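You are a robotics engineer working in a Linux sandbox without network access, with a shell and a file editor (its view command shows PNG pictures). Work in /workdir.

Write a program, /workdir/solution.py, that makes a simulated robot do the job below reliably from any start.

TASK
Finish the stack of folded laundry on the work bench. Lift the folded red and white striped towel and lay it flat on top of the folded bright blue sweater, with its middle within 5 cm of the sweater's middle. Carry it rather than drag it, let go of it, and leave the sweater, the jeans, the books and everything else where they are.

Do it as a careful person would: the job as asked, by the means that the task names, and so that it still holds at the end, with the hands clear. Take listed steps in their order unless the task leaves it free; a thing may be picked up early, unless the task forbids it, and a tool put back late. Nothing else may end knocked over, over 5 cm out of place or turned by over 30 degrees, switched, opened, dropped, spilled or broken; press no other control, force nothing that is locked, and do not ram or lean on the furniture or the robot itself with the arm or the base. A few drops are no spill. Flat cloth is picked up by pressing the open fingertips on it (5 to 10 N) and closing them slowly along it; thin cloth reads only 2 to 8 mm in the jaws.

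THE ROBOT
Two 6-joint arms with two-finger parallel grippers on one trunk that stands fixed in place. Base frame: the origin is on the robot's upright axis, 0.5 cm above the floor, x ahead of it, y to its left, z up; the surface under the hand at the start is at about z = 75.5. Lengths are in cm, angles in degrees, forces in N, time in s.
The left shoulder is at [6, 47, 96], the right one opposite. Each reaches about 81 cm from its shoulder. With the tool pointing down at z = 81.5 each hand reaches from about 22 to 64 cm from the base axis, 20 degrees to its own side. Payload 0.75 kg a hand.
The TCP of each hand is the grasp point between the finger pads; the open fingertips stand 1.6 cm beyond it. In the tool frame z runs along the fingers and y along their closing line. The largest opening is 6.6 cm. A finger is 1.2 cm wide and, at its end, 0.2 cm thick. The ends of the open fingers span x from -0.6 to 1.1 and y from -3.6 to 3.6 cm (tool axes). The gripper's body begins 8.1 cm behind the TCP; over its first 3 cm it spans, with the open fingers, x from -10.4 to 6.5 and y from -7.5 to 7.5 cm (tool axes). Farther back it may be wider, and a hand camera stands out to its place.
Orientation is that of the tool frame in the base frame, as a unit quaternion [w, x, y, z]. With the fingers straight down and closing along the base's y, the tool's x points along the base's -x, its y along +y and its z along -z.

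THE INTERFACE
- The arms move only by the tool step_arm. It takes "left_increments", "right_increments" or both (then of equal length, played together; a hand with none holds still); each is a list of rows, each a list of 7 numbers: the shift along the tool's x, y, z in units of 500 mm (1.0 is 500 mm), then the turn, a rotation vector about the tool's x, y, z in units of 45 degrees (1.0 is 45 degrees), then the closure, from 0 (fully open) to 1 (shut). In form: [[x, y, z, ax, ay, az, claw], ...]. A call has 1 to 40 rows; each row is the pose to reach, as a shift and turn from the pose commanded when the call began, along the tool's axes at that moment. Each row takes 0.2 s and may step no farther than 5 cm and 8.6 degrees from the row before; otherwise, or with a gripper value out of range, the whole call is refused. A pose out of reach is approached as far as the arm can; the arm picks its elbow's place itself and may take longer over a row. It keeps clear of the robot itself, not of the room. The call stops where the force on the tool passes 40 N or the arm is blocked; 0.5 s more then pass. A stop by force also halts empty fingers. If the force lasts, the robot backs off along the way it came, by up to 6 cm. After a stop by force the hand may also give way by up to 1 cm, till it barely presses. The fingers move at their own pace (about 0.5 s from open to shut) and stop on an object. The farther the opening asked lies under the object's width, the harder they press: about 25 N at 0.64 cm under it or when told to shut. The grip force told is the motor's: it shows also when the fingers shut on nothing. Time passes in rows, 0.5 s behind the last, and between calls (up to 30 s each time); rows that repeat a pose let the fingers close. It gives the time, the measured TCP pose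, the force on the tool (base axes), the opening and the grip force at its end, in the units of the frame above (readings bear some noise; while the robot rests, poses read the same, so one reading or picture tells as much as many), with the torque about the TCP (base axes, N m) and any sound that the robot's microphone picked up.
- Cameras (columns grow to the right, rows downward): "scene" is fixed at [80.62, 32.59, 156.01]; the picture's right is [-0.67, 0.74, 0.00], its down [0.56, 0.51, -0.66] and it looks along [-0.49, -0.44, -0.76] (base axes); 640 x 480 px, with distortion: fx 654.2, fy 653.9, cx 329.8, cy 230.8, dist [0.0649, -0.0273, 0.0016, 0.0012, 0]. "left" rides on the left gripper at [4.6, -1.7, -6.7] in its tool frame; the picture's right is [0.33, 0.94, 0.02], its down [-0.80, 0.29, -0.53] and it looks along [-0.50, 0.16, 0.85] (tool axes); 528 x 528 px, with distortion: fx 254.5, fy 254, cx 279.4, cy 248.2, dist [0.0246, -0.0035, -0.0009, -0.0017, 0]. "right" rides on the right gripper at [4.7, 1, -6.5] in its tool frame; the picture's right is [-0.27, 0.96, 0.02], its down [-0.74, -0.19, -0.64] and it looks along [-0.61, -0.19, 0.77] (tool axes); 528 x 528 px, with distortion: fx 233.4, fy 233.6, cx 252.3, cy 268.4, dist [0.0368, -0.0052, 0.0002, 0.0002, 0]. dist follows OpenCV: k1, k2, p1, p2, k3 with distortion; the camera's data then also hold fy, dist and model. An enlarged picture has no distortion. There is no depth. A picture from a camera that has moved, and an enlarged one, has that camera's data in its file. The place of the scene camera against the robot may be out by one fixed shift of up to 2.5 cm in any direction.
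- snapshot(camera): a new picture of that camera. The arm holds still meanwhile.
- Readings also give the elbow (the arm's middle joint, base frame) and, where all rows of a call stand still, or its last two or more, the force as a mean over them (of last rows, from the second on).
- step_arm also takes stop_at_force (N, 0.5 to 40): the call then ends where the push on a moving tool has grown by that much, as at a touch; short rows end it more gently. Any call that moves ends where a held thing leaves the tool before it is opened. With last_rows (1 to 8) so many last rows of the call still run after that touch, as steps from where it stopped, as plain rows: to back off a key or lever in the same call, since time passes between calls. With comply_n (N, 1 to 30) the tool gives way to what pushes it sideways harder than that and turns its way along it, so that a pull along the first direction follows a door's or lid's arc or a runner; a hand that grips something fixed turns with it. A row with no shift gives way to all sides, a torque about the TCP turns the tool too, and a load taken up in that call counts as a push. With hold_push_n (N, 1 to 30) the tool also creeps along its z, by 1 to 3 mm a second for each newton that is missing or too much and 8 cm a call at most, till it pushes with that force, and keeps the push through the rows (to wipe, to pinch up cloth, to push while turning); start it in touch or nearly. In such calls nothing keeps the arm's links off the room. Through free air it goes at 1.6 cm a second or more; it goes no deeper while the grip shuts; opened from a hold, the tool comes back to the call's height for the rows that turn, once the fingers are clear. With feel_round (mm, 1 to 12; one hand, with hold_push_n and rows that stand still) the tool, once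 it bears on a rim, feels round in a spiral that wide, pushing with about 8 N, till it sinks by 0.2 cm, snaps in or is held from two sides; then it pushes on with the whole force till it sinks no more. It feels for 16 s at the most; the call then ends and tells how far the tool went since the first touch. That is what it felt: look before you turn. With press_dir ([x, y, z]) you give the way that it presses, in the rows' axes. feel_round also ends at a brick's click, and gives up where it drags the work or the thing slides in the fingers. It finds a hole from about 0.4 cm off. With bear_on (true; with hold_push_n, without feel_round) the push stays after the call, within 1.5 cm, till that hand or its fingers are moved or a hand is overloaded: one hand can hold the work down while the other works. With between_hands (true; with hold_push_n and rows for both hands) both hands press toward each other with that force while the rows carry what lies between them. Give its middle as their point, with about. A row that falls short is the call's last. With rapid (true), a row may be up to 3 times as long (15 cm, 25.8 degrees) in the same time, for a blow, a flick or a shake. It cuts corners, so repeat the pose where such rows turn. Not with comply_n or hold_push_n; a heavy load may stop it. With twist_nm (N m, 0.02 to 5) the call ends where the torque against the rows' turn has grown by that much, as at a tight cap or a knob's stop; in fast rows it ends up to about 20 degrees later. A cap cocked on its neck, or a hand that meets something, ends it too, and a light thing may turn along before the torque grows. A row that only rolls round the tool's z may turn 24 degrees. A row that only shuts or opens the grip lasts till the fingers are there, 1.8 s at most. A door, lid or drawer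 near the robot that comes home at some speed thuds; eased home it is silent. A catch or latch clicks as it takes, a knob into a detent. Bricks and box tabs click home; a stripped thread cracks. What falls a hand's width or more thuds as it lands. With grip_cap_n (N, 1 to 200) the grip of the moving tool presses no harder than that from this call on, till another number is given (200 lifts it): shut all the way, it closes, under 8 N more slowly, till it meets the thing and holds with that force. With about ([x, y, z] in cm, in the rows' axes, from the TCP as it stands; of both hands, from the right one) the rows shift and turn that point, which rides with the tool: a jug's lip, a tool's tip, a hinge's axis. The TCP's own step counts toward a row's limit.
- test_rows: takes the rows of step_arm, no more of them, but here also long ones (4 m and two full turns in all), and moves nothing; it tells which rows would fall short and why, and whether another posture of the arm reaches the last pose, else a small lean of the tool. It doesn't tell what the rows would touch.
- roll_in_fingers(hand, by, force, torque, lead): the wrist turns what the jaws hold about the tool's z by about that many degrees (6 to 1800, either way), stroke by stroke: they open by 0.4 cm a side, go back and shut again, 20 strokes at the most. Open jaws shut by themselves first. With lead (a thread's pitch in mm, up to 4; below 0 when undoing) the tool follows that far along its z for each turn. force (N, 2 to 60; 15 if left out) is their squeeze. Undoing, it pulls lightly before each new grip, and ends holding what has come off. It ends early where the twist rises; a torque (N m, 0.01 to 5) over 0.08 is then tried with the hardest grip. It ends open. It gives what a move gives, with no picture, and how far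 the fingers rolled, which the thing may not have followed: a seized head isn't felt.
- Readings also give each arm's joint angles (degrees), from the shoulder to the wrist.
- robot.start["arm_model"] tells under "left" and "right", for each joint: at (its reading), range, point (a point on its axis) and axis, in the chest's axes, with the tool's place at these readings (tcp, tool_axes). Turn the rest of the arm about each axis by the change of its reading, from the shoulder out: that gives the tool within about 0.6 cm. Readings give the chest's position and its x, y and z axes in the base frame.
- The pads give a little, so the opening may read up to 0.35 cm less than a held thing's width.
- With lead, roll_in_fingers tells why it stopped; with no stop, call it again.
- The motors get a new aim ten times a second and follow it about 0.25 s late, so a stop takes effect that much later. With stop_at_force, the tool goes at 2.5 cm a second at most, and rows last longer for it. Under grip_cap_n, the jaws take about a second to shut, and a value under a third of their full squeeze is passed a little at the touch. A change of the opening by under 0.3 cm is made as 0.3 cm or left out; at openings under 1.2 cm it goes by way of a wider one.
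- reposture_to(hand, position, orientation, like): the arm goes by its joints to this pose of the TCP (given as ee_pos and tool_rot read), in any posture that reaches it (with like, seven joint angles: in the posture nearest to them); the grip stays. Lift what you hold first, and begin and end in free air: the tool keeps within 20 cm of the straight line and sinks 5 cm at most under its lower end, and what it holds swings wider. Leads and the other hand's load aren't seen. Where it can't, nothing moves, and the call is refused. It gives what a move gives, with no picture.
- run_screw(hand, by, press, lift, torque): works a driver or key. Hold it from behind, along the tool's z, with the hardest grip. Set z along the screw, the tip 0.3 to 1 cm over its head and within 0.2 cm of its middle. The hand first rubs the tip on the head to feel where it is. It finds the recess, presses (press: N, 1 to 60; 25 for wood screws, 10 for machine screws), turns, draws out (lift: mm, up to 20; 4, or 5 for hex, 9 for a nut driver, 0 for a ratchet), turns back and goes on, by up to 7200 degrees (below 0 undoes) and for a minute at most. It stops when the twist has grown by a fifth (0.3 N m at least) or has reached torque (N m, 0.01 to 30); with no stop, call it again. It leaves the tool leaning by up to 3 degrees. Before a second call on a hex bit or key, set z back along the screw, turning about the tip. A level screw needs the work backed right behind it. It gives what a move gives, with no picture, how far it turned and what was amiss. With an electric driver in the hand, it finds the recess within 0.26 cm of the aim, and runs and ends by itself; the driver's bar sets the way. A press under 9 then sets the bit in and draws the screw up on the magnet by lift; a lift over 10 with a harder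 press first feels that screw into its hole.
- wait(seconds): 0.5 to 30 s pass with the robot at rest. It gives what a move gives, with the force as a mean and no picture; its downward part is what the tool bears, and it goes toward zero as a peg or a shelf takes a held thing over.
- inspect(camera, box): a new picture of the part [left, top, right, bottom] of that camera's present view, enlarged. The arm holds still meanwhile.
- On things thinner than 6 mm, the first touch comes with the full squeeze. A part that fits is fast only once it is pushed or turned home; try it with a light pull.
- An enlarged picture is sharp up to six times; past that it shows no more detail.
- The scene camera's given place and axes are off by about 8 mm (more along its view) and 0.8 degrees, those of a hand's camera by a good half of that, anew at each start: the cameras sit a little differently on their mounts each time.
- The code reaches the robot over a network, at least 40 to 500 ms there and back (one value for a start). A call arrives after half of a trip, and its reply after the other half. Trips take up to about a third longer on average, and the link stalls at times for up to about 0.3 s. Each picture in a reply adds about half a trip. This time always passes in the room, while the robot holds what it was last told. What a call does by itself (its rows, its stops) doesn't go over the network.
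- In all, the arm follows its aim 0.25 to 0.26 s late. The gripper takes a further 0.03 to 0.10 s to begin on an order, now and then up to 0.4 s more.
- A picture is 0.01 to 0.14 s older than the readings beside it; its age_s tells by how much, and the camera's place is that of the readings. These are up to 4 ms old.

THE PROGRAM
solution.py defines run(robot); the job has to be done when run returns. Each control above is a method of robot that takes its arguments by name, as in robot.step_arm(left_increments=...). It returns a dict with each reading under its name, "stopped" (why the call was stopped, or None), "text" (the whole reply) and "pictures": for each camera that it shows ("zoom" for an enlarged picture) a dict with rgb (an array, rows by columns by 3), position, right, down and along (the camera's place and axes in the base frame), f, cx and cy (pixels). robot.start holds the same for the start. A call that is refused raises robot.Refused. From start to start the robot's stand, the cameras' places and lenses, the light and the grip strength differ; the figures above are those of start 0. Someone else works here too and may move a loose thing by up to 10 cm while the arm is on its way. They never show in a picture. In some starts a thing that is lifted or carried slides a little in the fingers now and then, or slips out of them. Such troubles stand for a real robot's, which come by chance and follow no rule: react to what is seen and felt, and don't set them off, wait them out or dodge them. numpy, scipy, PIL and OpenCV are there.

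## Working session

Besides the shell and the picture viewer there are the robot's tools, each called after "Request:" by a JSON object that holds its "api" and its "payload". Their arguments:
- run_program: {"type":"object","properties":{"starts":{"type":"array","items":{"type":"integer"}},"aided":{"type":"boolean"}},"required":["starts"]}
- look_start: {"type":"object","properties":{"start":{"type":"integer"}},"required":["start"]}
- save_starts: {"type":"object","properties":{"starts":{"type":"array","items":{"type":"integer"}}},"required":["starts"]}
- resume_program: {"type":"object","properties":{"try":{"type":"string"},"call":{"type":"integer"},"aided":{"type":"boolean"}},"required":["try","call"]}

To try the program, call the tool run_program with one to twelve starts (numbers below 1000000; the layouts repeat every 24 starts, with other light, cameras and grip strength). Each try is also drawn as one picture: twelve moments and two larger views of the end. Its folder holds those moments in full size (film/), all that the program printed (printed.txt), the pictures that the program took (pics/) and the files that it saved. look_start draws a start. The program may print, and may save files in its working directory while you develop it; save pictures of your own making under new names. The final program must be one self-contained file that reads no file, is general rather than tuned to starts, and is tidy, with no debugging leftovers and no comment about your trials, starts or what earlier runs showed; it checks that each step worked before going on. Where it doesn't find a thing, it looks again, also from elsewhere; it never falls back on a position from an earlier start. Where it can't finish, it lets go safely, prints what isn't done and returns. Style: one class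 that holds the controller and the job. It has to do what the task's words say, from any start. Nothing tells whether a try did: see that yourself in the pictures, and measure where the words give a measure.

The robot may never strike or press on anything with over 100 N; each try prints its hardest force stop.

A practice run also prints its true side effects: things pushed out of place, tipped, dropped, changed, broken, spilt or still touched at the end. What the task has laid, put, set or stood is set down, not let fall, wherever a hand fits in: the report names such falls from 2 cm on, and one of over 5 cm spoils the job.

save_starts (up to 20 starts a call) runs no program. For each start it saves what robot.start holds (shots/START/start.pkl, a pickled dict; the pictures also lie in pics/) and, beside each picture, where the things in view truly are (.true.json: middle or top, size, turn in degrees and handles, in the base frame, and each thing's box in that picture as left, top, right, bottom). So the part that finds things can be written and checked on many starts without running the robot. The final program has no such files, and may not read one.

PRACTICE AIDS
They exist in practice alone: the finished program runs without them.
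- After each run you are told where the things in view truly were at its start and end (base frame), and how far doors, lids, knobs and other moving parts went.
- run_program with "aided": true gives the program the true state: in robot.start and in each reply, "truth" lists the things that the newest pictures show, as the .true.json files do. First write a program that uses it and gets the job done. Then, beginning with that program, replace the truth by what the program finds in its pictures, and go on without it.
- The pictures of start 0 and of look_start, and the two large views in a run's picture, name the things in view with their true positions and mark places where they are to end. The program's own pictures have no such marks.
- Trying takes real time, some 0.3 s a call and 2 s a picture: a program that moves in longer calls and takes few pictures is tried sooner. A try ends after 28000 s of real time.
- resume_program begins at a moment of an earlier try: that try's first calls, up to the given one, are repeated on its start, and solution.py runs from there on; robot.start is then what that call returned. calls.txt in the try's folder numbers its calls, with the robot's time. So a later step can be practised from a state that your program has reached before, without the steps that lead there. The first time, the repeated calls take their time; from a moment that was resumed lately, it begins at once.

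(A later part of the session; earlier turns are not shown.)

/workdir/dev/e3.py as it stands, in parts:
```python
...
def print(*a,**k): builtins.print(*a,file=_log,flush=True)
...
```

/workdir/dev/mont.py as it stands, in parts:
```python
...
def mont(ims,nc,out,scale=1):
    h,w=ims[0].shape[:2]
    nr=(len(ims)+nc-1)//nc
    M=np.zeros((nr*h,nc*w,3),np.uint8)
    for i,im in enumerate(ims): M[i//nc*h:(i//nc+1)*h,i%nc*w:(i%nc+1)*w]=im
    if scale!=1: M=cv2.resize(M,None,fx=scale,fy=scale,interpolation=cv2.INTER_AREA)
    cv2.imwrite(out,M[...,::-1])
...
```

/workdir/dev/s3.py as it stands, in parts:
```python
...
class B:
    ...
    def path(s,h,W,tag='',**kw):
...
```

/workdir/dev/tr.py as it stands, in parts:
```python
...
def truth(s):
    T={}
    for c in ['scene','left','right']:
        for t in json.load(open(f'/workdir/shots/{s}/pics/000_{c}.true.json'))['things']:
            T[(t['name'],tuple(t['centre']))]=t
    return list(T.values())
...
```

View /workdir/dev/v.png

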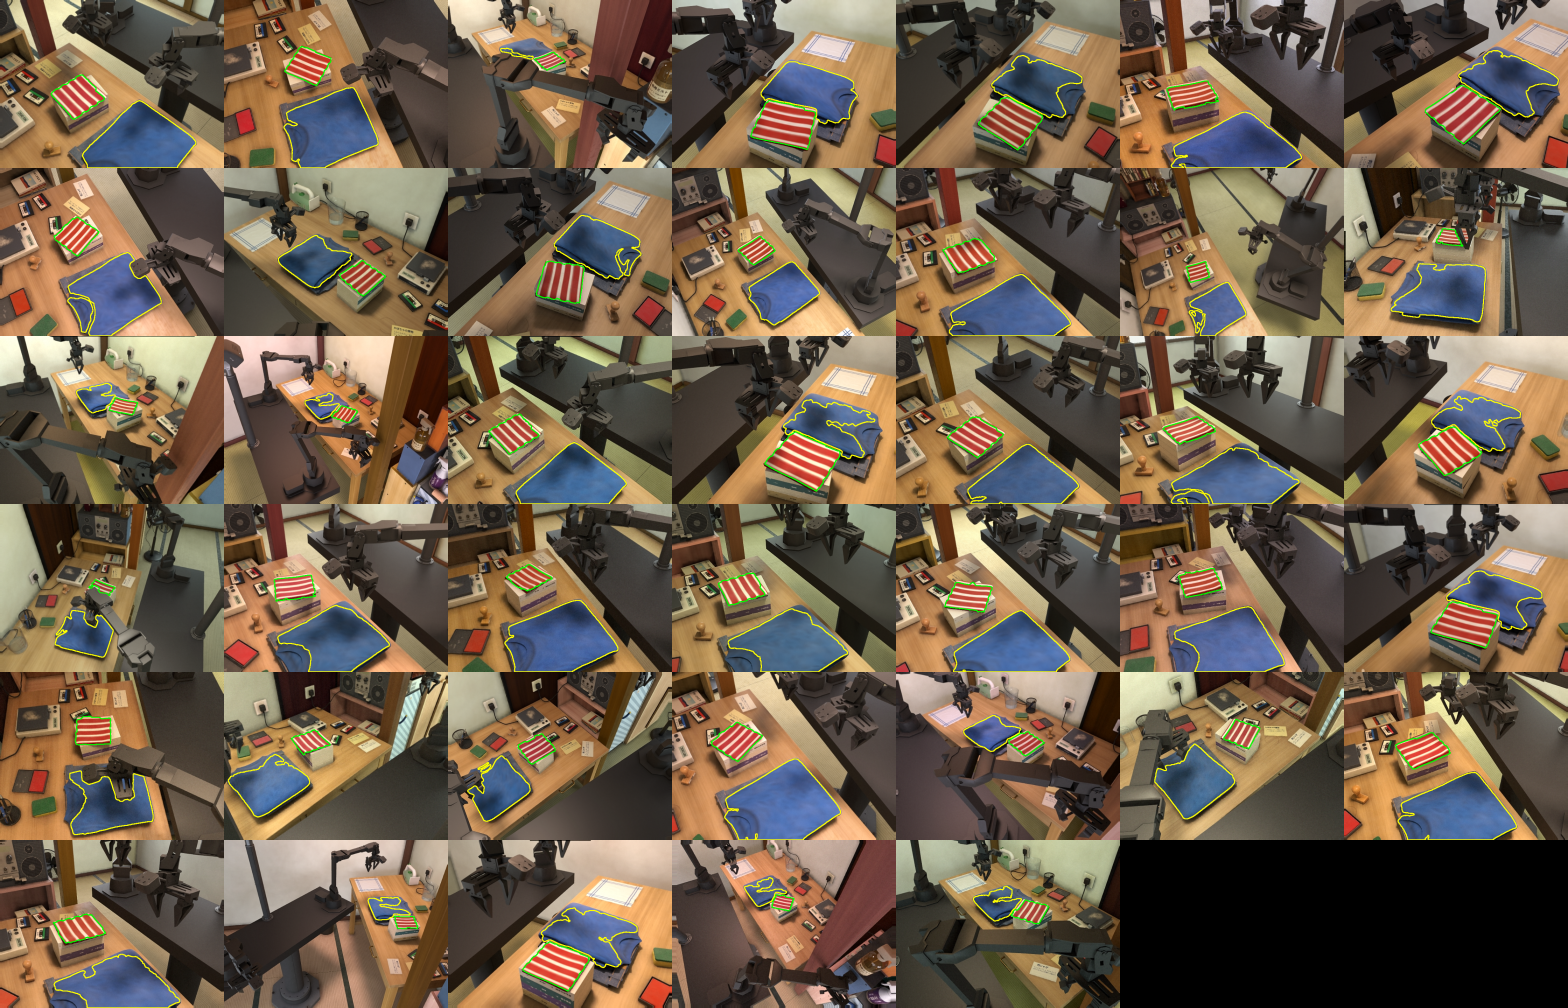

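```bash
cd /workdir; ls . dev runs; cat dev/base.py; cat dev/e3.py
```

```text
.:
dev
pics
runs
shots
solution.py
start0

dev:
base.py
cam.py
e1.py
e2.py
e3.py
kin.py
log.txt
m0.png
m1.png
m2.png
mont.py
pm.py
s3.py
seg.py
tr.py
v.png

runs:
003_start0
004_start0
005_start0
006_start13
007_start0
007_start1
007_start11
007_start12
007_start2
007_start3
007_start4
007_start5
007_start6
007_start7
007_start8
007_start9
008_start0
008_start1
008_start11
008_start12
008_start2
008_start23
008_start3
008_start4
008_start5
008_start6
008_start7
008_start9
import numpy as np, cv2
from scipy.spatial.transform import Rotation as Rot
np.set_printoptions(precision=2,suppress=True,linewidth=200)
SH={'left':np.array([6,47,96.]),'right':np.array([6,-47,96.])}
def qmat(q): return Rot.from_quat([q[1],q[2],q[3],q[0]]).as_matrix()
def tool(az,pitch,roll=0):
    "fingers point to azimuth az, pitch below horizontal; roll 0: camera on top/outward, closing line level"
    a,p=np.radians([az,pitch])
    z=np.array([np.cos(a)*np.cos(p),np.sin(a)*np.cos(p),-np.sin(p)])
    y=np.array([-np.sin(a),np.cos(a),0]); x=np.cross(y,z)
    return np.c_[x,y,z]@Rot.from_euler('z',roll,degrees=True).as_matrix()
class B:
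    def __init__(s,robot):
        s.r=robot; s.last=robot.start
        s.cmd={h:(s.pos(h),s.rot(h)) for h in SH}
        s.claw={h:(0. if s.last[h+'_gripper_force']<3 else 1.) for h in SH}
        s.T={}; s.upd(robot.start)
    def upd(s,o):
        for t in (o.get('truth') or []):
            s.T[t['name']]=t
    def pos(s,h): return np.array(s.last[h+'_ee_pos'],float)
    def rot(s,h): return qmat(s.last[h+'_tool_rot'])
    def show(s,h,tag=''):
        o=s.last
        e=np.degrees(Rot.from_matrix(s.rot(h)@s.cmd[h][1].T).as_rotvec())
        print(f"{tag:10s} t={o['t']:.1f} {h[0]} pos",s.pos(h),'err',s.pos(h)-s.cmd[h][0],'rerr',e,'F',o[h+'_ft_force'],'w',o[h+'_width'],'g',o[h+'_gripper_force'],'q',o[h+'_joint angles'],o['stopped'] or '')
    def tt(s,tag=''):
        t=s.T['folded tea towel']; print('   TOWEL',tag,{k:v for k,v in t.items() if k not in('name','box')})
    def move(s,h,p=None,R=None,claw=None,step=3.,rstep=7.,n=1,hold=0,tag='',**kw):
        p0,R0=s.cmd[h]; c0=s.claw[h]
        p=p0 if p is None else np.array(p,float); R=R0 if R is None else R; c=c0 if claw is None else claw
        rv=Rot.from_matrix(R0.T@R).as_rotvec()
        n=max(n,int(np.ceil(max(np.linalg.norm(p-p0)/step,np.degrees(np.linalg.norm(rv))/rstep))))
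        W=[(p0+(p-p0)*k/n,R0@Rot.from_rotvec(rv*k/n).as_matrix(),c0+(c-c0)*k/n) for k in range(1,n+1)]
        return s.path(h,W+[W[-1]]*hold,tag,**kw)
    def path(s,h,W,tag='',**kw):
        for i in range(0,len(W),40):
            p0,R0=s.cmd[h]; w=W[i:i+40]
            rows=[[*map(float,R0.T@(p-p0)/50),*map(float,np.degrees(Rot.from_matrix(R0.T@R).as_rotvec())/45),float(np.clip(c,0,1))] for p,R,c in w]
            s.last=o=s.r.step_arm(**{h+'_increments':rows},**kw); s.upd(o)
            s.cmd[h]=w[-1][:2]; s.claw[h]=w[-1][2]
            s.show(h,tag)
            if o['stopped'] or 'hold_push_n' in kw:
                pass
                s.cmd[h]=(s.pos(h),s.cmd[h][1]); break
        return o
    def snap(s,c):
        o=s.r.snapshot(camera=c); s.upd(o); return o['pictures'][c]
    def zoom(s,p,half=16,c='scene'):
        if not hasattr(s,'sc'): s.sc=s.snap('scene')
        cam=s.sc if c=='scene' else s.snap(c)
        d=np.array(p)-cam['position']; z=d@cam['along']; u=cam['cx']+cam['f']*(d@cam['right'])/z; v=cam['cy']+cam['f']*(d@cam['down'])/z
        r=cam['f']*half/z; H,Wd=cam['rgb'].shape[:2]
        o=s.r.inspect(camera=c,box=[int(max(0,u-r)),int(max(0,v-r*.75)),int(min(Wd,u+r)),int(min(H,v+r*.75))]); s.upd(o)
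        return o['pictures']['zoom']
import pickle,builtins
_log=open('log.txt','w')
def print(*a,**k): builtins.print(*a,file=_log,flush=True)
L1,L2,AL=30.585,30.,np.radians(11.22)
def ik(h,p,R):
    w=p-20*R[:,2]-SH[h]; c=(w@w-L1*L1-L2*L2)/(2*L1*L2)
    if abs(c)>1: return None
    be=np.arccos(c); a=np.arctan2(w[1],w[0])
    q2=np.arctan2(np.hypot(*w[:2]),w[2])-np.arctan2(L2*np.sin(be),L1+L2*np.cos(be))-AL; q4=be+AL
    M=Rot.from_euler('ZY',[a,q2+q4]).as_matrix().T@R
    return np.degrees([a,q2,q4,np.arctan2(M[1,2],M[0,2]),np.arccos(np.clip(M[2,2],-1,1)),np.arctan2(M[2,1],-M[2,0])])
def fk(h,q):
    a,q2,q4,q5,q6,q7=np.radians(q)
    U=Rot.from_euler('ZY',[a,q2]).as_matrix(); F=Rot.from_euler('ZY',[a,q2+q4]).as_matrix(); R=F@Rot.from_euler('ZYZ',[q5,q6,q7]).as_matrix()
    return SH[h]+U@[5.95,0,30]+30*F[:,2]+20*R[:,2],R
def dirv(a): return np.array([np.cos(np.radians(a)),np.sin(np.radians(a)),0])
def inside(t,P):
    d=P-np.array(t['centre']); return np.minimum(t['size'][0]/2-abs(d@dirv(t['yaw'])),t['size'][1]/2-abs(d@dirv(t['yaw']+90)))
class C(B):
    def upd(s,o):
        for t in (o.get('truth') or []):
            if t['name']=='book' and (t['size'][0]<17): continue
            p=s.T.get(t['name'])
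            if p and 'centre' in t and t['name'] in ('book','folded tea towel','folded sweater','folded jeans') and np.linalg.norm(np.subtract(p['centre'],t['centre'])[:2])>.5 and (not getattr(s,'held',0) or 'towel' not in t['name']): print('MOVED',s.last['t'],t['name'],p['centre'],p['yaw'],t['centre'],t['yaw'],t['tilt'])
            s.T[t['name']]=t
    def snap(s,c,tag=''):
        o=s.r.snapshot(camera=c); s.upd(o); s.rec.append(dict(tag=tag,cam=c,o=o,T=dict(s.T))); return o['pictures'][c]
    def jmove(s,h,p,R,tag=''):
        q0=ik(h,*s.cmd[h]); q1=ik(h,p,R)
        if q0 is None or q1 is None: return s.move(h,p,R,tag=tag)
        n=2
        while 1:
            W=[fk(h,q0+(q1-q0)*k/n) for k in range(n+1)]
            if all(np.linalg.norm(a[0]-b[0])<3.5 and np.degrees(Rot.from_matrix(a[1].T@b[1]).magnitude())<7.5 for a,b in zip(W,W[1:])): break
            n+=1
        return s.path(h,[(p,R,s.claw[h]) for p,R in W[1:]+W[-1:]],tag)
    def settle(s,h,p,R,tol=.2,tag='settle'):
        for i in range(4):
            e=p-s.pos(h)
            if np.linalg.norm(e)<tol: break
            s.move(h,s.cmd[h][0]+.8*e,R,n=2,tag=tag)
    def look(s,h,tgt,az,pitch,dist,tag):
        best=None
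        for da in range(-40,41,10):
          for dp in range(-25,16,5):
            for dd in range(0,16,3):
                R=tool(az+da,pitch+dp,-90); p=tgt-R@(np.array([5,-1.4,-6.8])+(dist+dd)*np.array([-.3,.12,.946]))
                q=ik(h,p,R)
                if q is None or q[2]<50 or q[2]>135 or q[1]>60 or not 15<q[4]<115: continue
                c=(da/20)**2+(dp/10)**2+(dd/6)**2
                if best is None or c<best[0]: best=(c,p,R)
        s.jmove(h,best[1],best[2],tag); s.snap(h,tag)
    def plan(s,h):
        T=s.T['folded tea towel']; Bk=s.T['book']; c=np.array(T['centre']); best=None; z0=T['foot_top_z'][0]
        ss=np.arange(-14,0,.1)
        for az in range(-180,180,5):
            d=dirv(az); n=dirv(az+90)
            for off in np.arange(-7,7.1,.5):
                P=c+off*n+ss[:,None]*d
                free=np.maximum(inside(Bk,P+.7*n),inside(Bk,P-.7*n))<-.15
                k=np.argmin(np.r_[True,free[1:],False])-1
                dep=np.minimum(inside(T,P[:k+1]+.6*n),inside(T,P[:k+1]-.6*n))
                k=np.argmax(np.minimum(dep,2.))
                if dep[k]<.3: continue
                for th in (22,15):
                    R=tool(az,th,-90); tip=np.r_[P[k][:2],z0-.45-dep[k]*np.tan(np.radians(th))]
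                    q=ik(h,tip-R@[0,3.3,1.6],R)
                    if q is None or q[1]>68 or q[3]>10 or q[4]>110: continue
                    sc=np.log(dep[k])-(off/7)**2-max(0,55-q[2])/40-max(0,25-q[4])/30-.3*(th<20)-.02*(ss[k]+14-np.argmax(dep>0)*.1)
                    if best is None or sc>best[0]: best=(sc,tip,az,th,off,dep[k],q)
        print('PLAN',best); return best
def run(robot):
    b=C(robot); b.rec=[]
    try: job(b)
    finally: pickle.dump(dict(start=robot.start,rec=b.rec),open('rec.pkl','wb'))
def job(b):
    h='left'; c=np.array(b.T['folded tea towel']['centre']); S=b.T['folded sweater']; sc=np.array(S['centre']); top=S['foot_top_z'][1]
    az0=np.degrees(np.arctan2(*(c-sc)[1::-1]))
    b.look(h,sc,az0+25,75,42,'over')
    b.look(h,c,az0+40,45,30,'A'); b.snap('scene','A')
    b.look(h,c-[0,0,3],az0-5,25,27,'B')
    for attempt in range(2):
        _,tip,az,th,off,dep,q=b.plan(h)
        R=tool(az,th,-90); d=dirv(az); g=tip-R@[0,3.3,1.6]
        b.jmove(h,g-9*d+[0,0,5],R,'pre1'); b.snap(h,'pre1')
        b.move(h,g-4*d+[0,0,.5],R,step=1,hold=1,tag='pre2'); b.settle(h,g-4*d,R); b.snap(h,'pre2')
        c1=np.array(b.T['folded tea towel']['centre'])
        if np.linalg.norm(c1-c)<.5: break
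        c=c1; b.move(h,g-10*d+[0,0,8]); b.look(h,c,az0+40,45,30,'A2'); b.look(h,c-[0,0,3],az0-5,25,27,'B2')
    b.move(h,b.cmd[h][0]+4*d,R,step=.5,hold=1,tag='in'); b.snap(h,'in'); b.tt()
    b.held=1
    b.move(h,claw=1,n=8,hold=2,tag='close'); b.snap(h,'close'); b.tt()
    p=np.r_[g[:2]-.5*d[:2],top+9.5]
    b.move(h,p,tool(az,10,-90),step=.7,rstep=2,tag='lift'); b.snap(h,'lift'); b.tt()
    if b.last[h+'_width']<.3: builtins.print('EMPTY'); return
    rel=b.rot(h).T@(np.array(b.T['folded tea towel']['centre'])-b.pos(h)); print('rel',rel)
    S=b.T['folded sweater']; sc=np.array(S['centre']); a1=S['yaw']; R=tool(a1,10,-90)
    p1=np.r_[(sc-R@rel)[:2],p[2]]
    b.move(h,(p+p1)/2,tool((az+a1)/2,10,-90),step=2,tag='carry'); b.snap(h,'carry1'); b.tt()
    b.move(h,p1,R,step=2,tag='carry'); b.snap(h,'carry2'); b.snap('scene','carry2'); b.tt()
    def at(th,hh,w):
        R_=tool(a1,th,-90); t=p1+R@[0,.6,1.6]; t[2]=top+hh
        return t-R_@[0,w/2,1.6],R_
    if b.last[h+'_width']<.3: builtins.print('LOST')
    else:
        b.move(h,*at(14,3.3,1.2),step=1,tag='lower'); b.snap(h,'lower'); b.tt()
        b.move(h,*at(22,3.0,3),claw=.55,n=5,tag='open')
        b.move(h,*at(36,1.3,4),claw=.4,n=6,tag='open'); b.snap(h,'open'); b.tt()
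        b.move(h,b.cmd[h][0]-5*dirv(a1)+[0,0,1.5],step=.8,tag='out'); b.snap(h,'out'); b.tt()
    b.move(h,b.cmd[h][0]-2*dirv(a1)+[0,0,8],claw=0,tag='up')
    b.look(h,sc,az0+25,75,42,'end'); b.snap('scene','end'); b.tt(); print(b.T['folded sweater'])
```

```bash
cd /workdir; cat dev/seg.py; cat dev/cam.py; cat dev/tr.py; cat dev/pm.py; cat dev/mont.py; nproc; free -g
```

```text
import numpy as np,cv2,pickle,glob,sys
sys.path.insert(0,'/workdir/dev')
from mont import mont
def disc(r): r=max(1,int(round(r))); return cv2.getStructuringElement(cv2.MORPH_ELLIPSE,(2*r+1,2*r+1))
def morph(m,op,r): return cv2.morphologyEx(m.astype(np.uint8),op,disc(r))>0
def undist(c):
    K=np.array([[c['f'],0,c['cx']],[0,c.get('fy',c['f']),c['cy']],[0,0,1.]]); H,W=c['rgb'].shape[:2]
    mx,my=cv2.initUndistortRectifyMap(K,np.array(c.get('dist',np.zeros(5)),float),None,K,(W,H),cv2.CV_32FC1)
    return cv2.remap(c['rgb'],mx,my,cv2.INTER_LINEAR,borderMode=cv2.BORDER_REPLICATE),K,(mx<1)|(my<1)|(mx>W-2)|(my>H-2)
def logs(rgb): return np.log(cv2.GaussianBlur(rgb.astype(np.float32),(0,0),.7)+8).transpose(2,0,1)
def stripes(rgb,px):
    r,g,b=logs(rgb)
    hue=(r-g>.55)&(r-g>1.6*(g-b))
    k=disc(.9*px)
    ridge=(cv2.morphologyEx(g,cv2.MORPH_TOPHAT,k)>.45)&(cv2.morphologyEx(r-g,cv2.MORPH_BLACKHAT,k)>.35)
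    red=hue&(r>cv2.dilate(r,disc(2*px))-.75)
    white=ridge&~red&morph(red,cv2.MORPH_CLOSE,1.0*px)
    body=morph(morph(white,cv2.MORPH_CLOSE,2.2*px)&morph(red|white,cv2.MORPH_CLOSE,2),cv2.MORPH_OPEN,.8*px)
    n,lab,st,_=cv2.connectedComponentsWithStats(body.astype(np.uint8))
    if n<2: return None
    core=lab==1+np.argmax(st[1:,4])
    if core.sum()<12*px*px or not (core&red).any(): return None
    a0,b0,r0=[np.median(x[core&red]) for x in (r-g,g-b,r)]
    like=(r-g>.68*a0)&(abs(g-b-b0)<.25)&(r>r0-.65)
    m=morph(morph(like|white|core,cv2.MORPH_CLOSE,1.5)&morph(core,cv2.MORPH_DILATE,3.5*px),cv2.MORPH_OPEN,.2*px)
    n,lab=cv2.connectedComponents(m.astype(np.uint8))
    return lab==np.bincount(lab[core&m]).argmax()
def blue(rgb,px):
    r,g,b=logs(rgb)
    m=morph((b-r>.42)&(b-g>.12),cv2.MORPH_OPEN,max(2,.5*px))
    n,lab,st,_=cv2.connectedComponentsWithStats(m.astype(np.uint8))
    if n<2: return None
    core=lab==1+np.argmax(st[1:,4])
    m=morph((b-r>.6*np.median((b-r)[core]))&core,cv2.MORPH_OPEN,max(2,.5*px))
    return m
def show(c,tp,sp):
    rgb,K,out=undist(c); im=rgb.copy()
    for f,p,col in((stripes,tp,(0,255,0)),(blue,sp,(255,255,0))):
        m=f(rgb,c['f']/np.linalg.norm(np.array(p)-c['position']))
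        if m is not None: cv2.drawContours(im,cv2.findContours(m.astype(np.uint8),0,1)[0],-1,col,2)
    return im
if __name__=='__main__':
    from tr import truth
    ims=[]
    if sys.argv[1]=='s':
      for s in range(40):
        T={t['name']:t for t in truth(s)}
        ims.append(show(pickle.load(open(f'shots/{s}/start.pkl','rb'))['pictures']['scene'],T['folded tea towel']['centre'],T['folded sweater']['centre']))
      mont(ims,7,'dev/v.png',.35)
    else:
      for d in sorted(glob.glob('runs/008_*')):
        for x in pickle.load(open(d+'/rec.pkl','rb'))['rec']:
            if x['cam']=='left' and x['tag'] in sys.argv[2:]: ims.append(cv2.rotate(show(x['o']['pictures']['left'],x['T']['folded tea towel']['centre'],x['T']['folded sweater']['centre']),cv2.ROTATE_90_CLOCKWISE)[130:480,130:])
      mont(ims,6,'dev/v.png',.62)
import pickle,json,sys,numpy as np,cv2,itertools
sys.path.insert(0,'/workdir/dev')
from base import *
from scipy.optimize import least_squares
def KR(c):
    R=np.array([c['right'],c['down'],c['along']],float); U,_,V=np.linalg.svd(R)
    return np.array([[c['f'],0,c['cx']],[0,c.get('fy',c['f']),c['cy']],[0,0,1.]]),np.array(c.get('dist',np.zeros(5)),float),U@V,np.array(c['position'],float)
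def proj(c,P,d=np.zeros(6)):
    K,D,R,p=KR(c); R=R@Rot.from_rotvec(d[3:]).as_matrix().T
    X=(np.array(P,float).reshape(-1,3)-p-d[:3])@R.T
    return cv2.projectPoints(X,np.zeros(3),np.zeros(3),K,D)[0][:,0]
def corners(t):
    R=Rot.from_euler('z',t.get('yaw',0),degrees=True).as_matrix()
    return np.array(t['centre'])+(np.array(list(itertools.product([-.5,.5],repeat=3)))*t['size'])@R.T
def draw(im,c,t,col,d=np.zeros(6)):
    C=corners(t)
    for i in range(8):
        for k in (1,2,4):
            if not i&k:
                u=proj(c,np.linspace(C[i],C[i|k],8),d)
                cv2.polylines(im,[np.clip(u*16,-1e6,1e6).astype(np.int32)],False,col,1,cv2.LINE_AA,4)
def fitpose(c,things):
    H,W=c['rgb'].shape[:2]
    ts=[t for t in things if 'size' in t and 'centre' in t and 'box' in t and 'yaw' in t and not t.get('tilt') and ((corners(t)-c['position'])@c['along']).min()>3]
    def res(d):
        r=[]
        for t in ts:
            u=proj(c,corners(t),d); b=np.array(t['box'])
            ok=(b>0)&(b<np.array([W,H,W,H]))
            r+=list((np.r_[u.min(0),u.max(0)]-b)[ok])
        return np.r_[r,d[:3]/1.5,d[3:]/.1]
    x=np.zeros(6)
    for fs in (10,3,1): x=least_squares(res,x,loss='cauchy',f_scale=fs).x
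    r=res(x)[:-6]
    return x,int((abs(r)<2).sum()),len(r)
if __name__=='__main__':
    from mont import mont
    from tr import truth
    ims=[]
    for s in range(0,14):
        d=pickle.load(open(f'shots/{s}/start.pkl','rb'))
        for h in ['scene','left','right']:
            c=d['pictures'][h]; T=json.load(open(f'shots/{s}/pics/000_{h}.true.json'))['things']
            x,n,m=fitpose(c,T)
            if n>9: print(s,h,x[:3],np.degrees(x[3:]),n,m)
    T=truth(13)
    for f in ['000','003','006','009','012','015']:
        c=json.load(open(f'runs/006_start13/pics/{f}_left.json')); im=cv2.imread(f'runs/006_start13/pics/{f}_left.png')[...,::-1].copy()
        for t in T:
            if t['name'] in('book','folded tea towel') or (f=='000' and 'sweater' in t['name']): draw(im,c,t,(0,255,0))
        ims.append(im)
    mont(ims,3,'dev/v.png',.9)
import json,pickle,sys,os
def truth(s):
    T={}
    for c in ['scene','left','right']:
        for t in json.load(open(f'/workdir/shots/{s}/pics/000_{c}.true.json'))['things']:
            T[(t['name'],tuple(t['centre']))]=t
    return list(T.values())
if __name__=='__main__':
  for s in sorted(map(int,os.listdir('shots'))):
    if len(sys.argv)>1 and s<int(sys.argv[1]): continue
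    T=truth(s); d=pickle.load(open(f'shots/{s}/start.pkl','rb'))
    print(s,d['left_ee_pos'],d['right_ee_pos'],d['pictures']['scene']['position'])
    bs=sorted([t for t in T if t['name']=='book'],key=lambda t:-t['centre'][2])
    for t in [t for t in T if t['name'].startswith('folded')]+bs[:1]:
        print('   ',t['name'],t['centre'],t['size'],t['yaw'],t['foot_top_z'])
    print('    ',len(bs),[t['name'] for t in T if not t['name'].startswith('folded') and t['name']!='book'])
import sys,glob,cv2,numpy as np,os
# pm.py rundir pattern ncols width
d,pat,nc,w=sys.argv[1],sys.argv[2],int(sys.argv[3]),int(sys.argv[4])
fs=sorted(sum([glob.glob(f'{x}/pics/{p}.png') for p in pat.split(',') for x in glob.glob(d)],[]))
if len(sys.argv)>5: fs=eval(f'fs[{sys.argv[5]}]')
ims=[]
for f in fs:
    im=cv2.imread(f); im=cv2.resize(im,(w,int(w*im.shape[0]/im.shape[1])),interpolation=cv2.INTER_AREA)
    cv2.putText(im,f.split('/')[-3].split('_')[1][5:]+':'+os.path.basename(f)[:5],(5,18),0,.55,(0,255,255),2); ims.append(im)
h=max(i.shape[0] for i in ims); nr=-(-len(ims)//nc); M=np.zeros((nr*h,nc*w,3),np.uint8)
for i,im in enumerate(ims): M[i//nc*h:i//nc*h+im.shape[0],i%nc*w:(i%nc+1)*w]=im
cv2.imwrite('/workdir/dev/v.png',M); print(len(fs),M.shape)
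import pickle,sys,numpy as np,cv2
def mont(ims,nc,out,scale=1):
    h,w=ims[0].shape[:2]
    nr=(len(ims)+nc-1)//nc
    M=np.zeros((nr*h,nc*w,3),np.uint8)
    for i,im in enumerate(ims): M[i//nc*h:(i//nc+1)*h,i%nc*w:(i%nc+1)*w]=im
    if scale!=1: M=cv2.resize(M,None,fx=scale,fy=scale,interpolation=cv2.INTER_AREA)
    cv2.imwrite(out,M[...,::-1])
if __name__=='__main__':
    for n,r in enumerate([range(0,9),range(9,18)]):
        ims=[]
        for s in r:
            im=pickle.load(open(f'shots/{s}/start.pkl','rb'))['pictures']['scene']['rgb'].copy()
            cv2.putText(im,str(s),(10,30),0,1,(255,255,0),2); ims.append(im)
        mont(ims,3,f'dev/m{n}.png',0.8)
2
               total        used        free      shared  buff/cache   available
Mem:               3           0           3           0           0           3
Swap:              0           0           0
```

```bash
cd /workdir; python dev/pm.py runs/008_start0 '*left' 4 400
```

```text
15 (1600, 1600, 3)
```

View /workdir/dev/v.png

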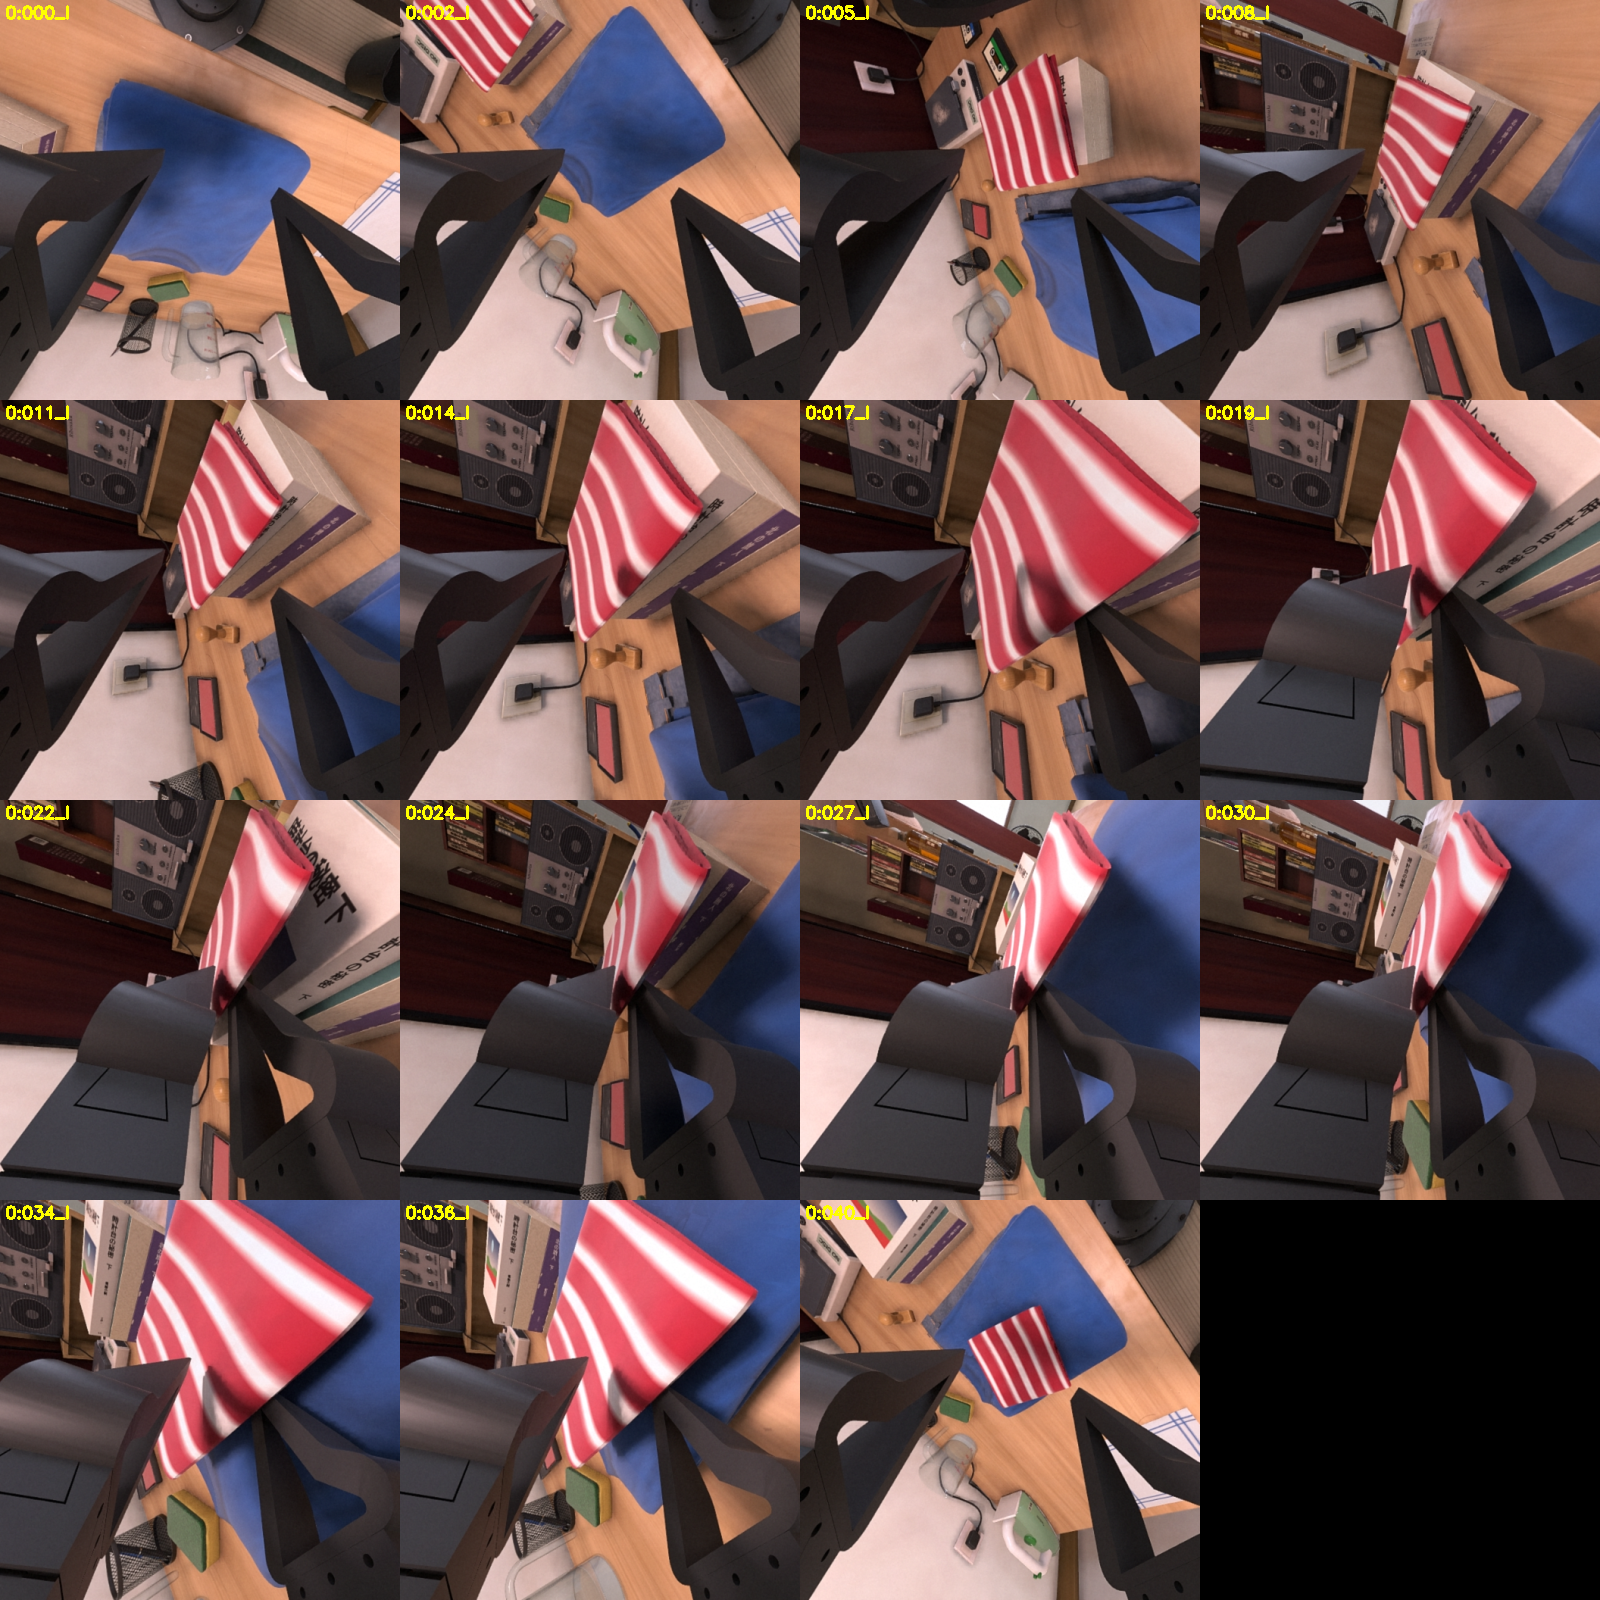

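```bash
cd /workdir; time python dev/seg.py h A B pre1
```

```text
real	0m3.684s
user	0m3.410s
sys	0m0.265s
```

View /workdir/dev/v.png

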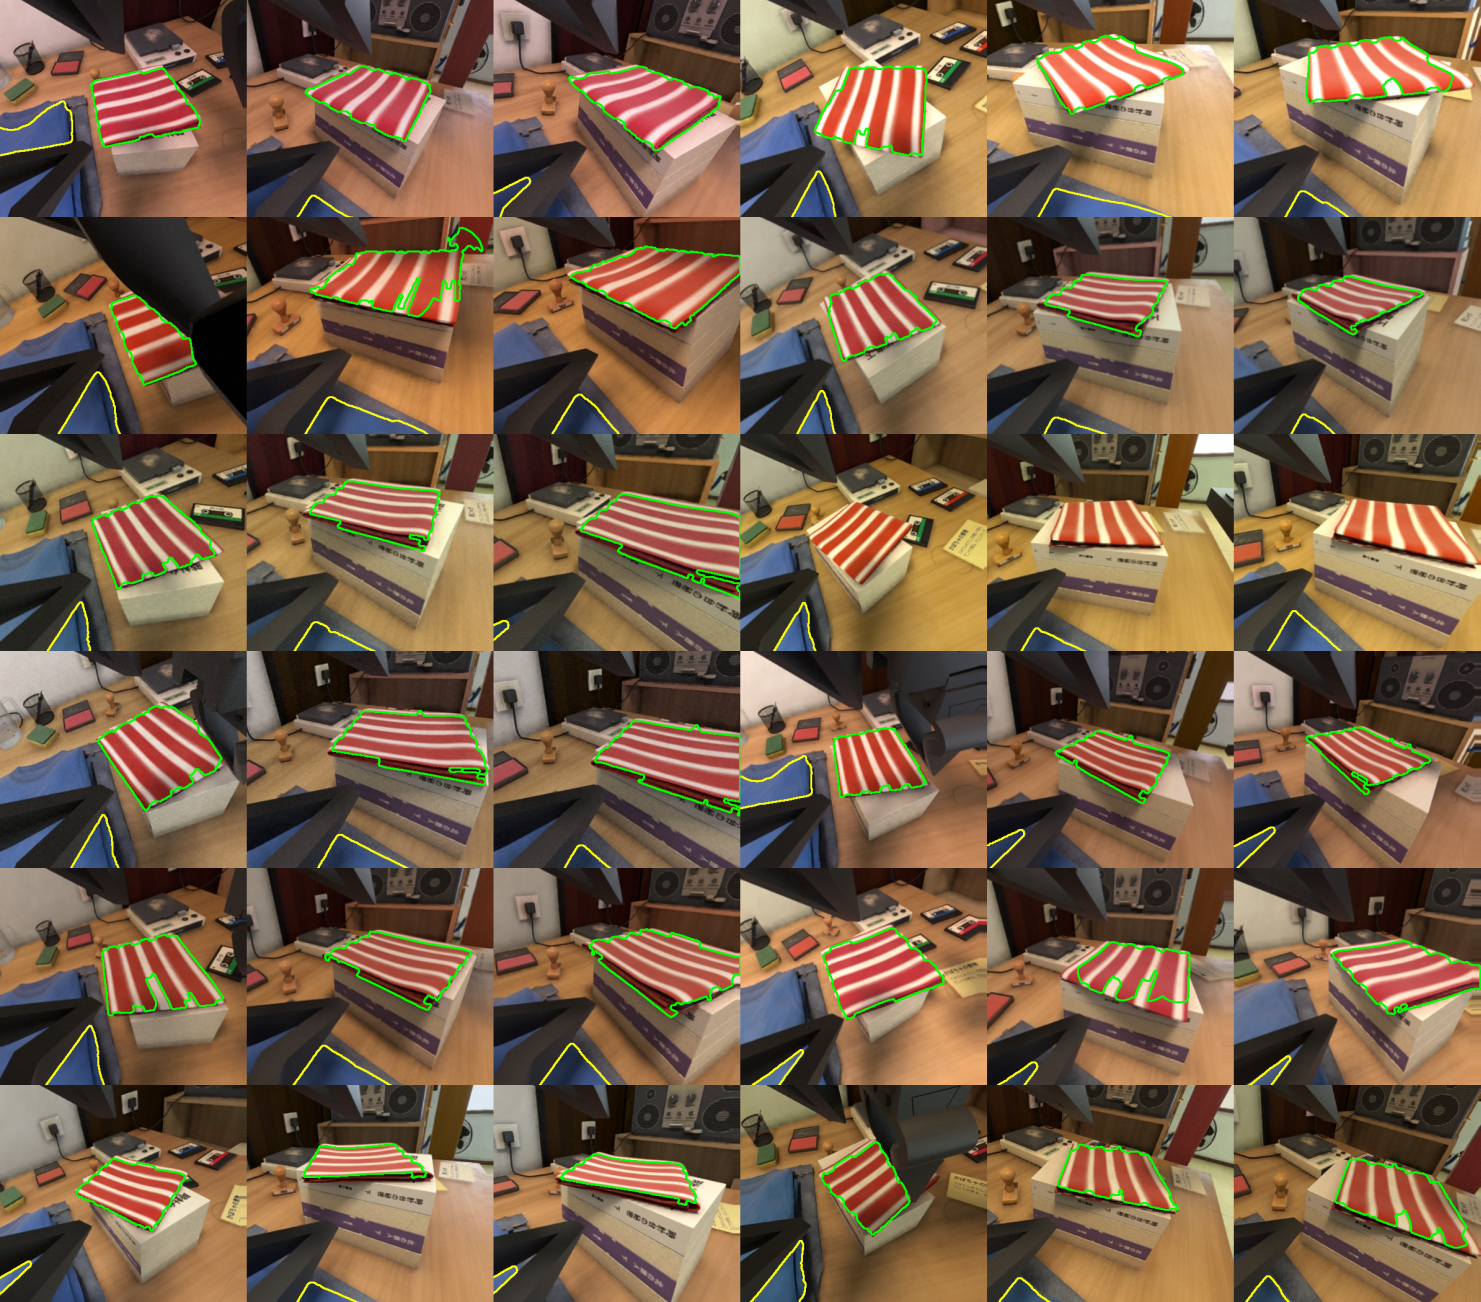

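```bash
cd /workdir; cat > dev/data.py <<'E'
import pickle,glob,sys,numpy as np,cv2
sys.path.insert(0,'/workdir/dev')
from mont import mont
from tr import truth
DIRS={int(d.split('start')[1]):d for d in glob.glob('/workdir/runs/008_*')+['/workdir/runs/007_start8']}
def load(s):
    D=pickle.load(open(DIRS[s]+'/rec.pkl','rb'))
    P={(x['tag'] if x['cam']=='left' else 'S'+x['tag']):x['o']['pictures'][x['cam']] for x in D['rec']}
    TT={(x['tag'] if x['cam']=='left' else 'S'+x['tag']):x['T'] for x in D['rec']}
    P['start']=D['start']['pictures']['left']; P['Sstart']=D['start']['pictures']['scene']
    L=truth(s); T={t['name']:t for t in L}; T['books']=sorted([t for t in L if t['name']=='book' and t['size'][0]>17],key=lambda t:-t['centre'][2])
    return D['start'],P,T,TT
E
python - <<'E'
import sys; sys.path.insert(0,'dev')
from data import *
ims=[]
for s in (0,1,2,3,23,7):
    st,P,T,TT=load(s)
    print(s,[(b['centre'],b['size'],b['yaw']) for b in T['books']])
    for t in ('pre1',):
        ims.append(cv2.resize(cv2.rotate(P[t]['rgb'],cv2.ROTATE_90_CLOCKWISE)[180:440,228:],None,fx=2,fy=2,interpolation=cv2.INTER_CUBIC))
mont(ims,3,'dev/v.png',.9)
print({k:v for k,v in P['A'].items() if k!='rgb'})
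E
```

```text
0 [([51.0, -17.6, 86.0], [18.2, 12.8, 3.0], 168.0), ([51.0, -17.6, 83.0], [18.2, 12.8, 3.0], -12.0), ([51.0, -17.6, 80.0], [18.2, 12.8, 3.0], 168.0), ([51.0, -17.6, 77.0], [18.2, 12.8, 3.0], -12.0)]
1 [([50.7, -8.5, 85.8], [18.2, 12.8, 3.0], -178.0), ([50.7, -8.5, 82.8], [18.2, 12.8, 3.0], 2.0), ([50.7, -8.5, 79.8], [18.2, 12.8, 3.0], -178.0), ([50.7, -8.5, 76.8], [18.2, 12.8, 3.0], 2.0)]
2 [([50.2, -7.2, 85.9], [18.2, 12.8, 3.0], 171.0), ([50.2, -7.2, 82.9], [18.2, 12.8, 3.0], -9.0), ([50.2, -7.2, 79.9], [18.2, 12.8, 3.0], 171.0), ([50.2, -7.2, 76.9], [18.2, 12.8, 3.0], -9.0)]
3 [([45.7, -8.4, 87.4], [18.2, 12.8, 3.0], -179.0), ([45.7, -8.4, 84.4], [18.2, 12.8, 3.0], 1.0), ([45.7, -8.4, 81.4], [18.2, 12.8, 3.0], -179.0), ([45.7, -8.4, 78.4], [18.2, 12.8, 3.0], 1.0)]
23 [([44.8, -9.4, 87.4], [18.2, 12.8, 3.0], -167.0), ([44.8, -9.4, 84.4], [18.2, 12.8, 3.0], 13.0)]
7 [([53.9, -23.3, 87.3], [18.2, 12.8, 3.0], -173.0), ([53.9, -23.3, 84.3], [18.2, 12.8, 3.0], 7.0), ([53.9, -23.3, 81.3], [18.2, 12.8, 3.0], -173.0), ([53.9, -23.3, 78.3], [18.2, 12.8, 3.0], 7.0)]
{'position': array([ 34.6 , -11.27, 108.8 ]), 'right': array([-0.5218,  0.2961, -0.8   ]), 'down': array([0.2742, 0.9463, 0.1713]), 'along': array([ 0.8077, -0.13  , -0.575 ]), 'f': 251.6, 'cx': 274.1, 'cy': 266.7, 'fy': 251.7, 'dist': array([ 0.0437, -0.008 , -0.0002, -0.0008,  0.    ]), 'model': 'radial', 'age_s': 0.021}
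```

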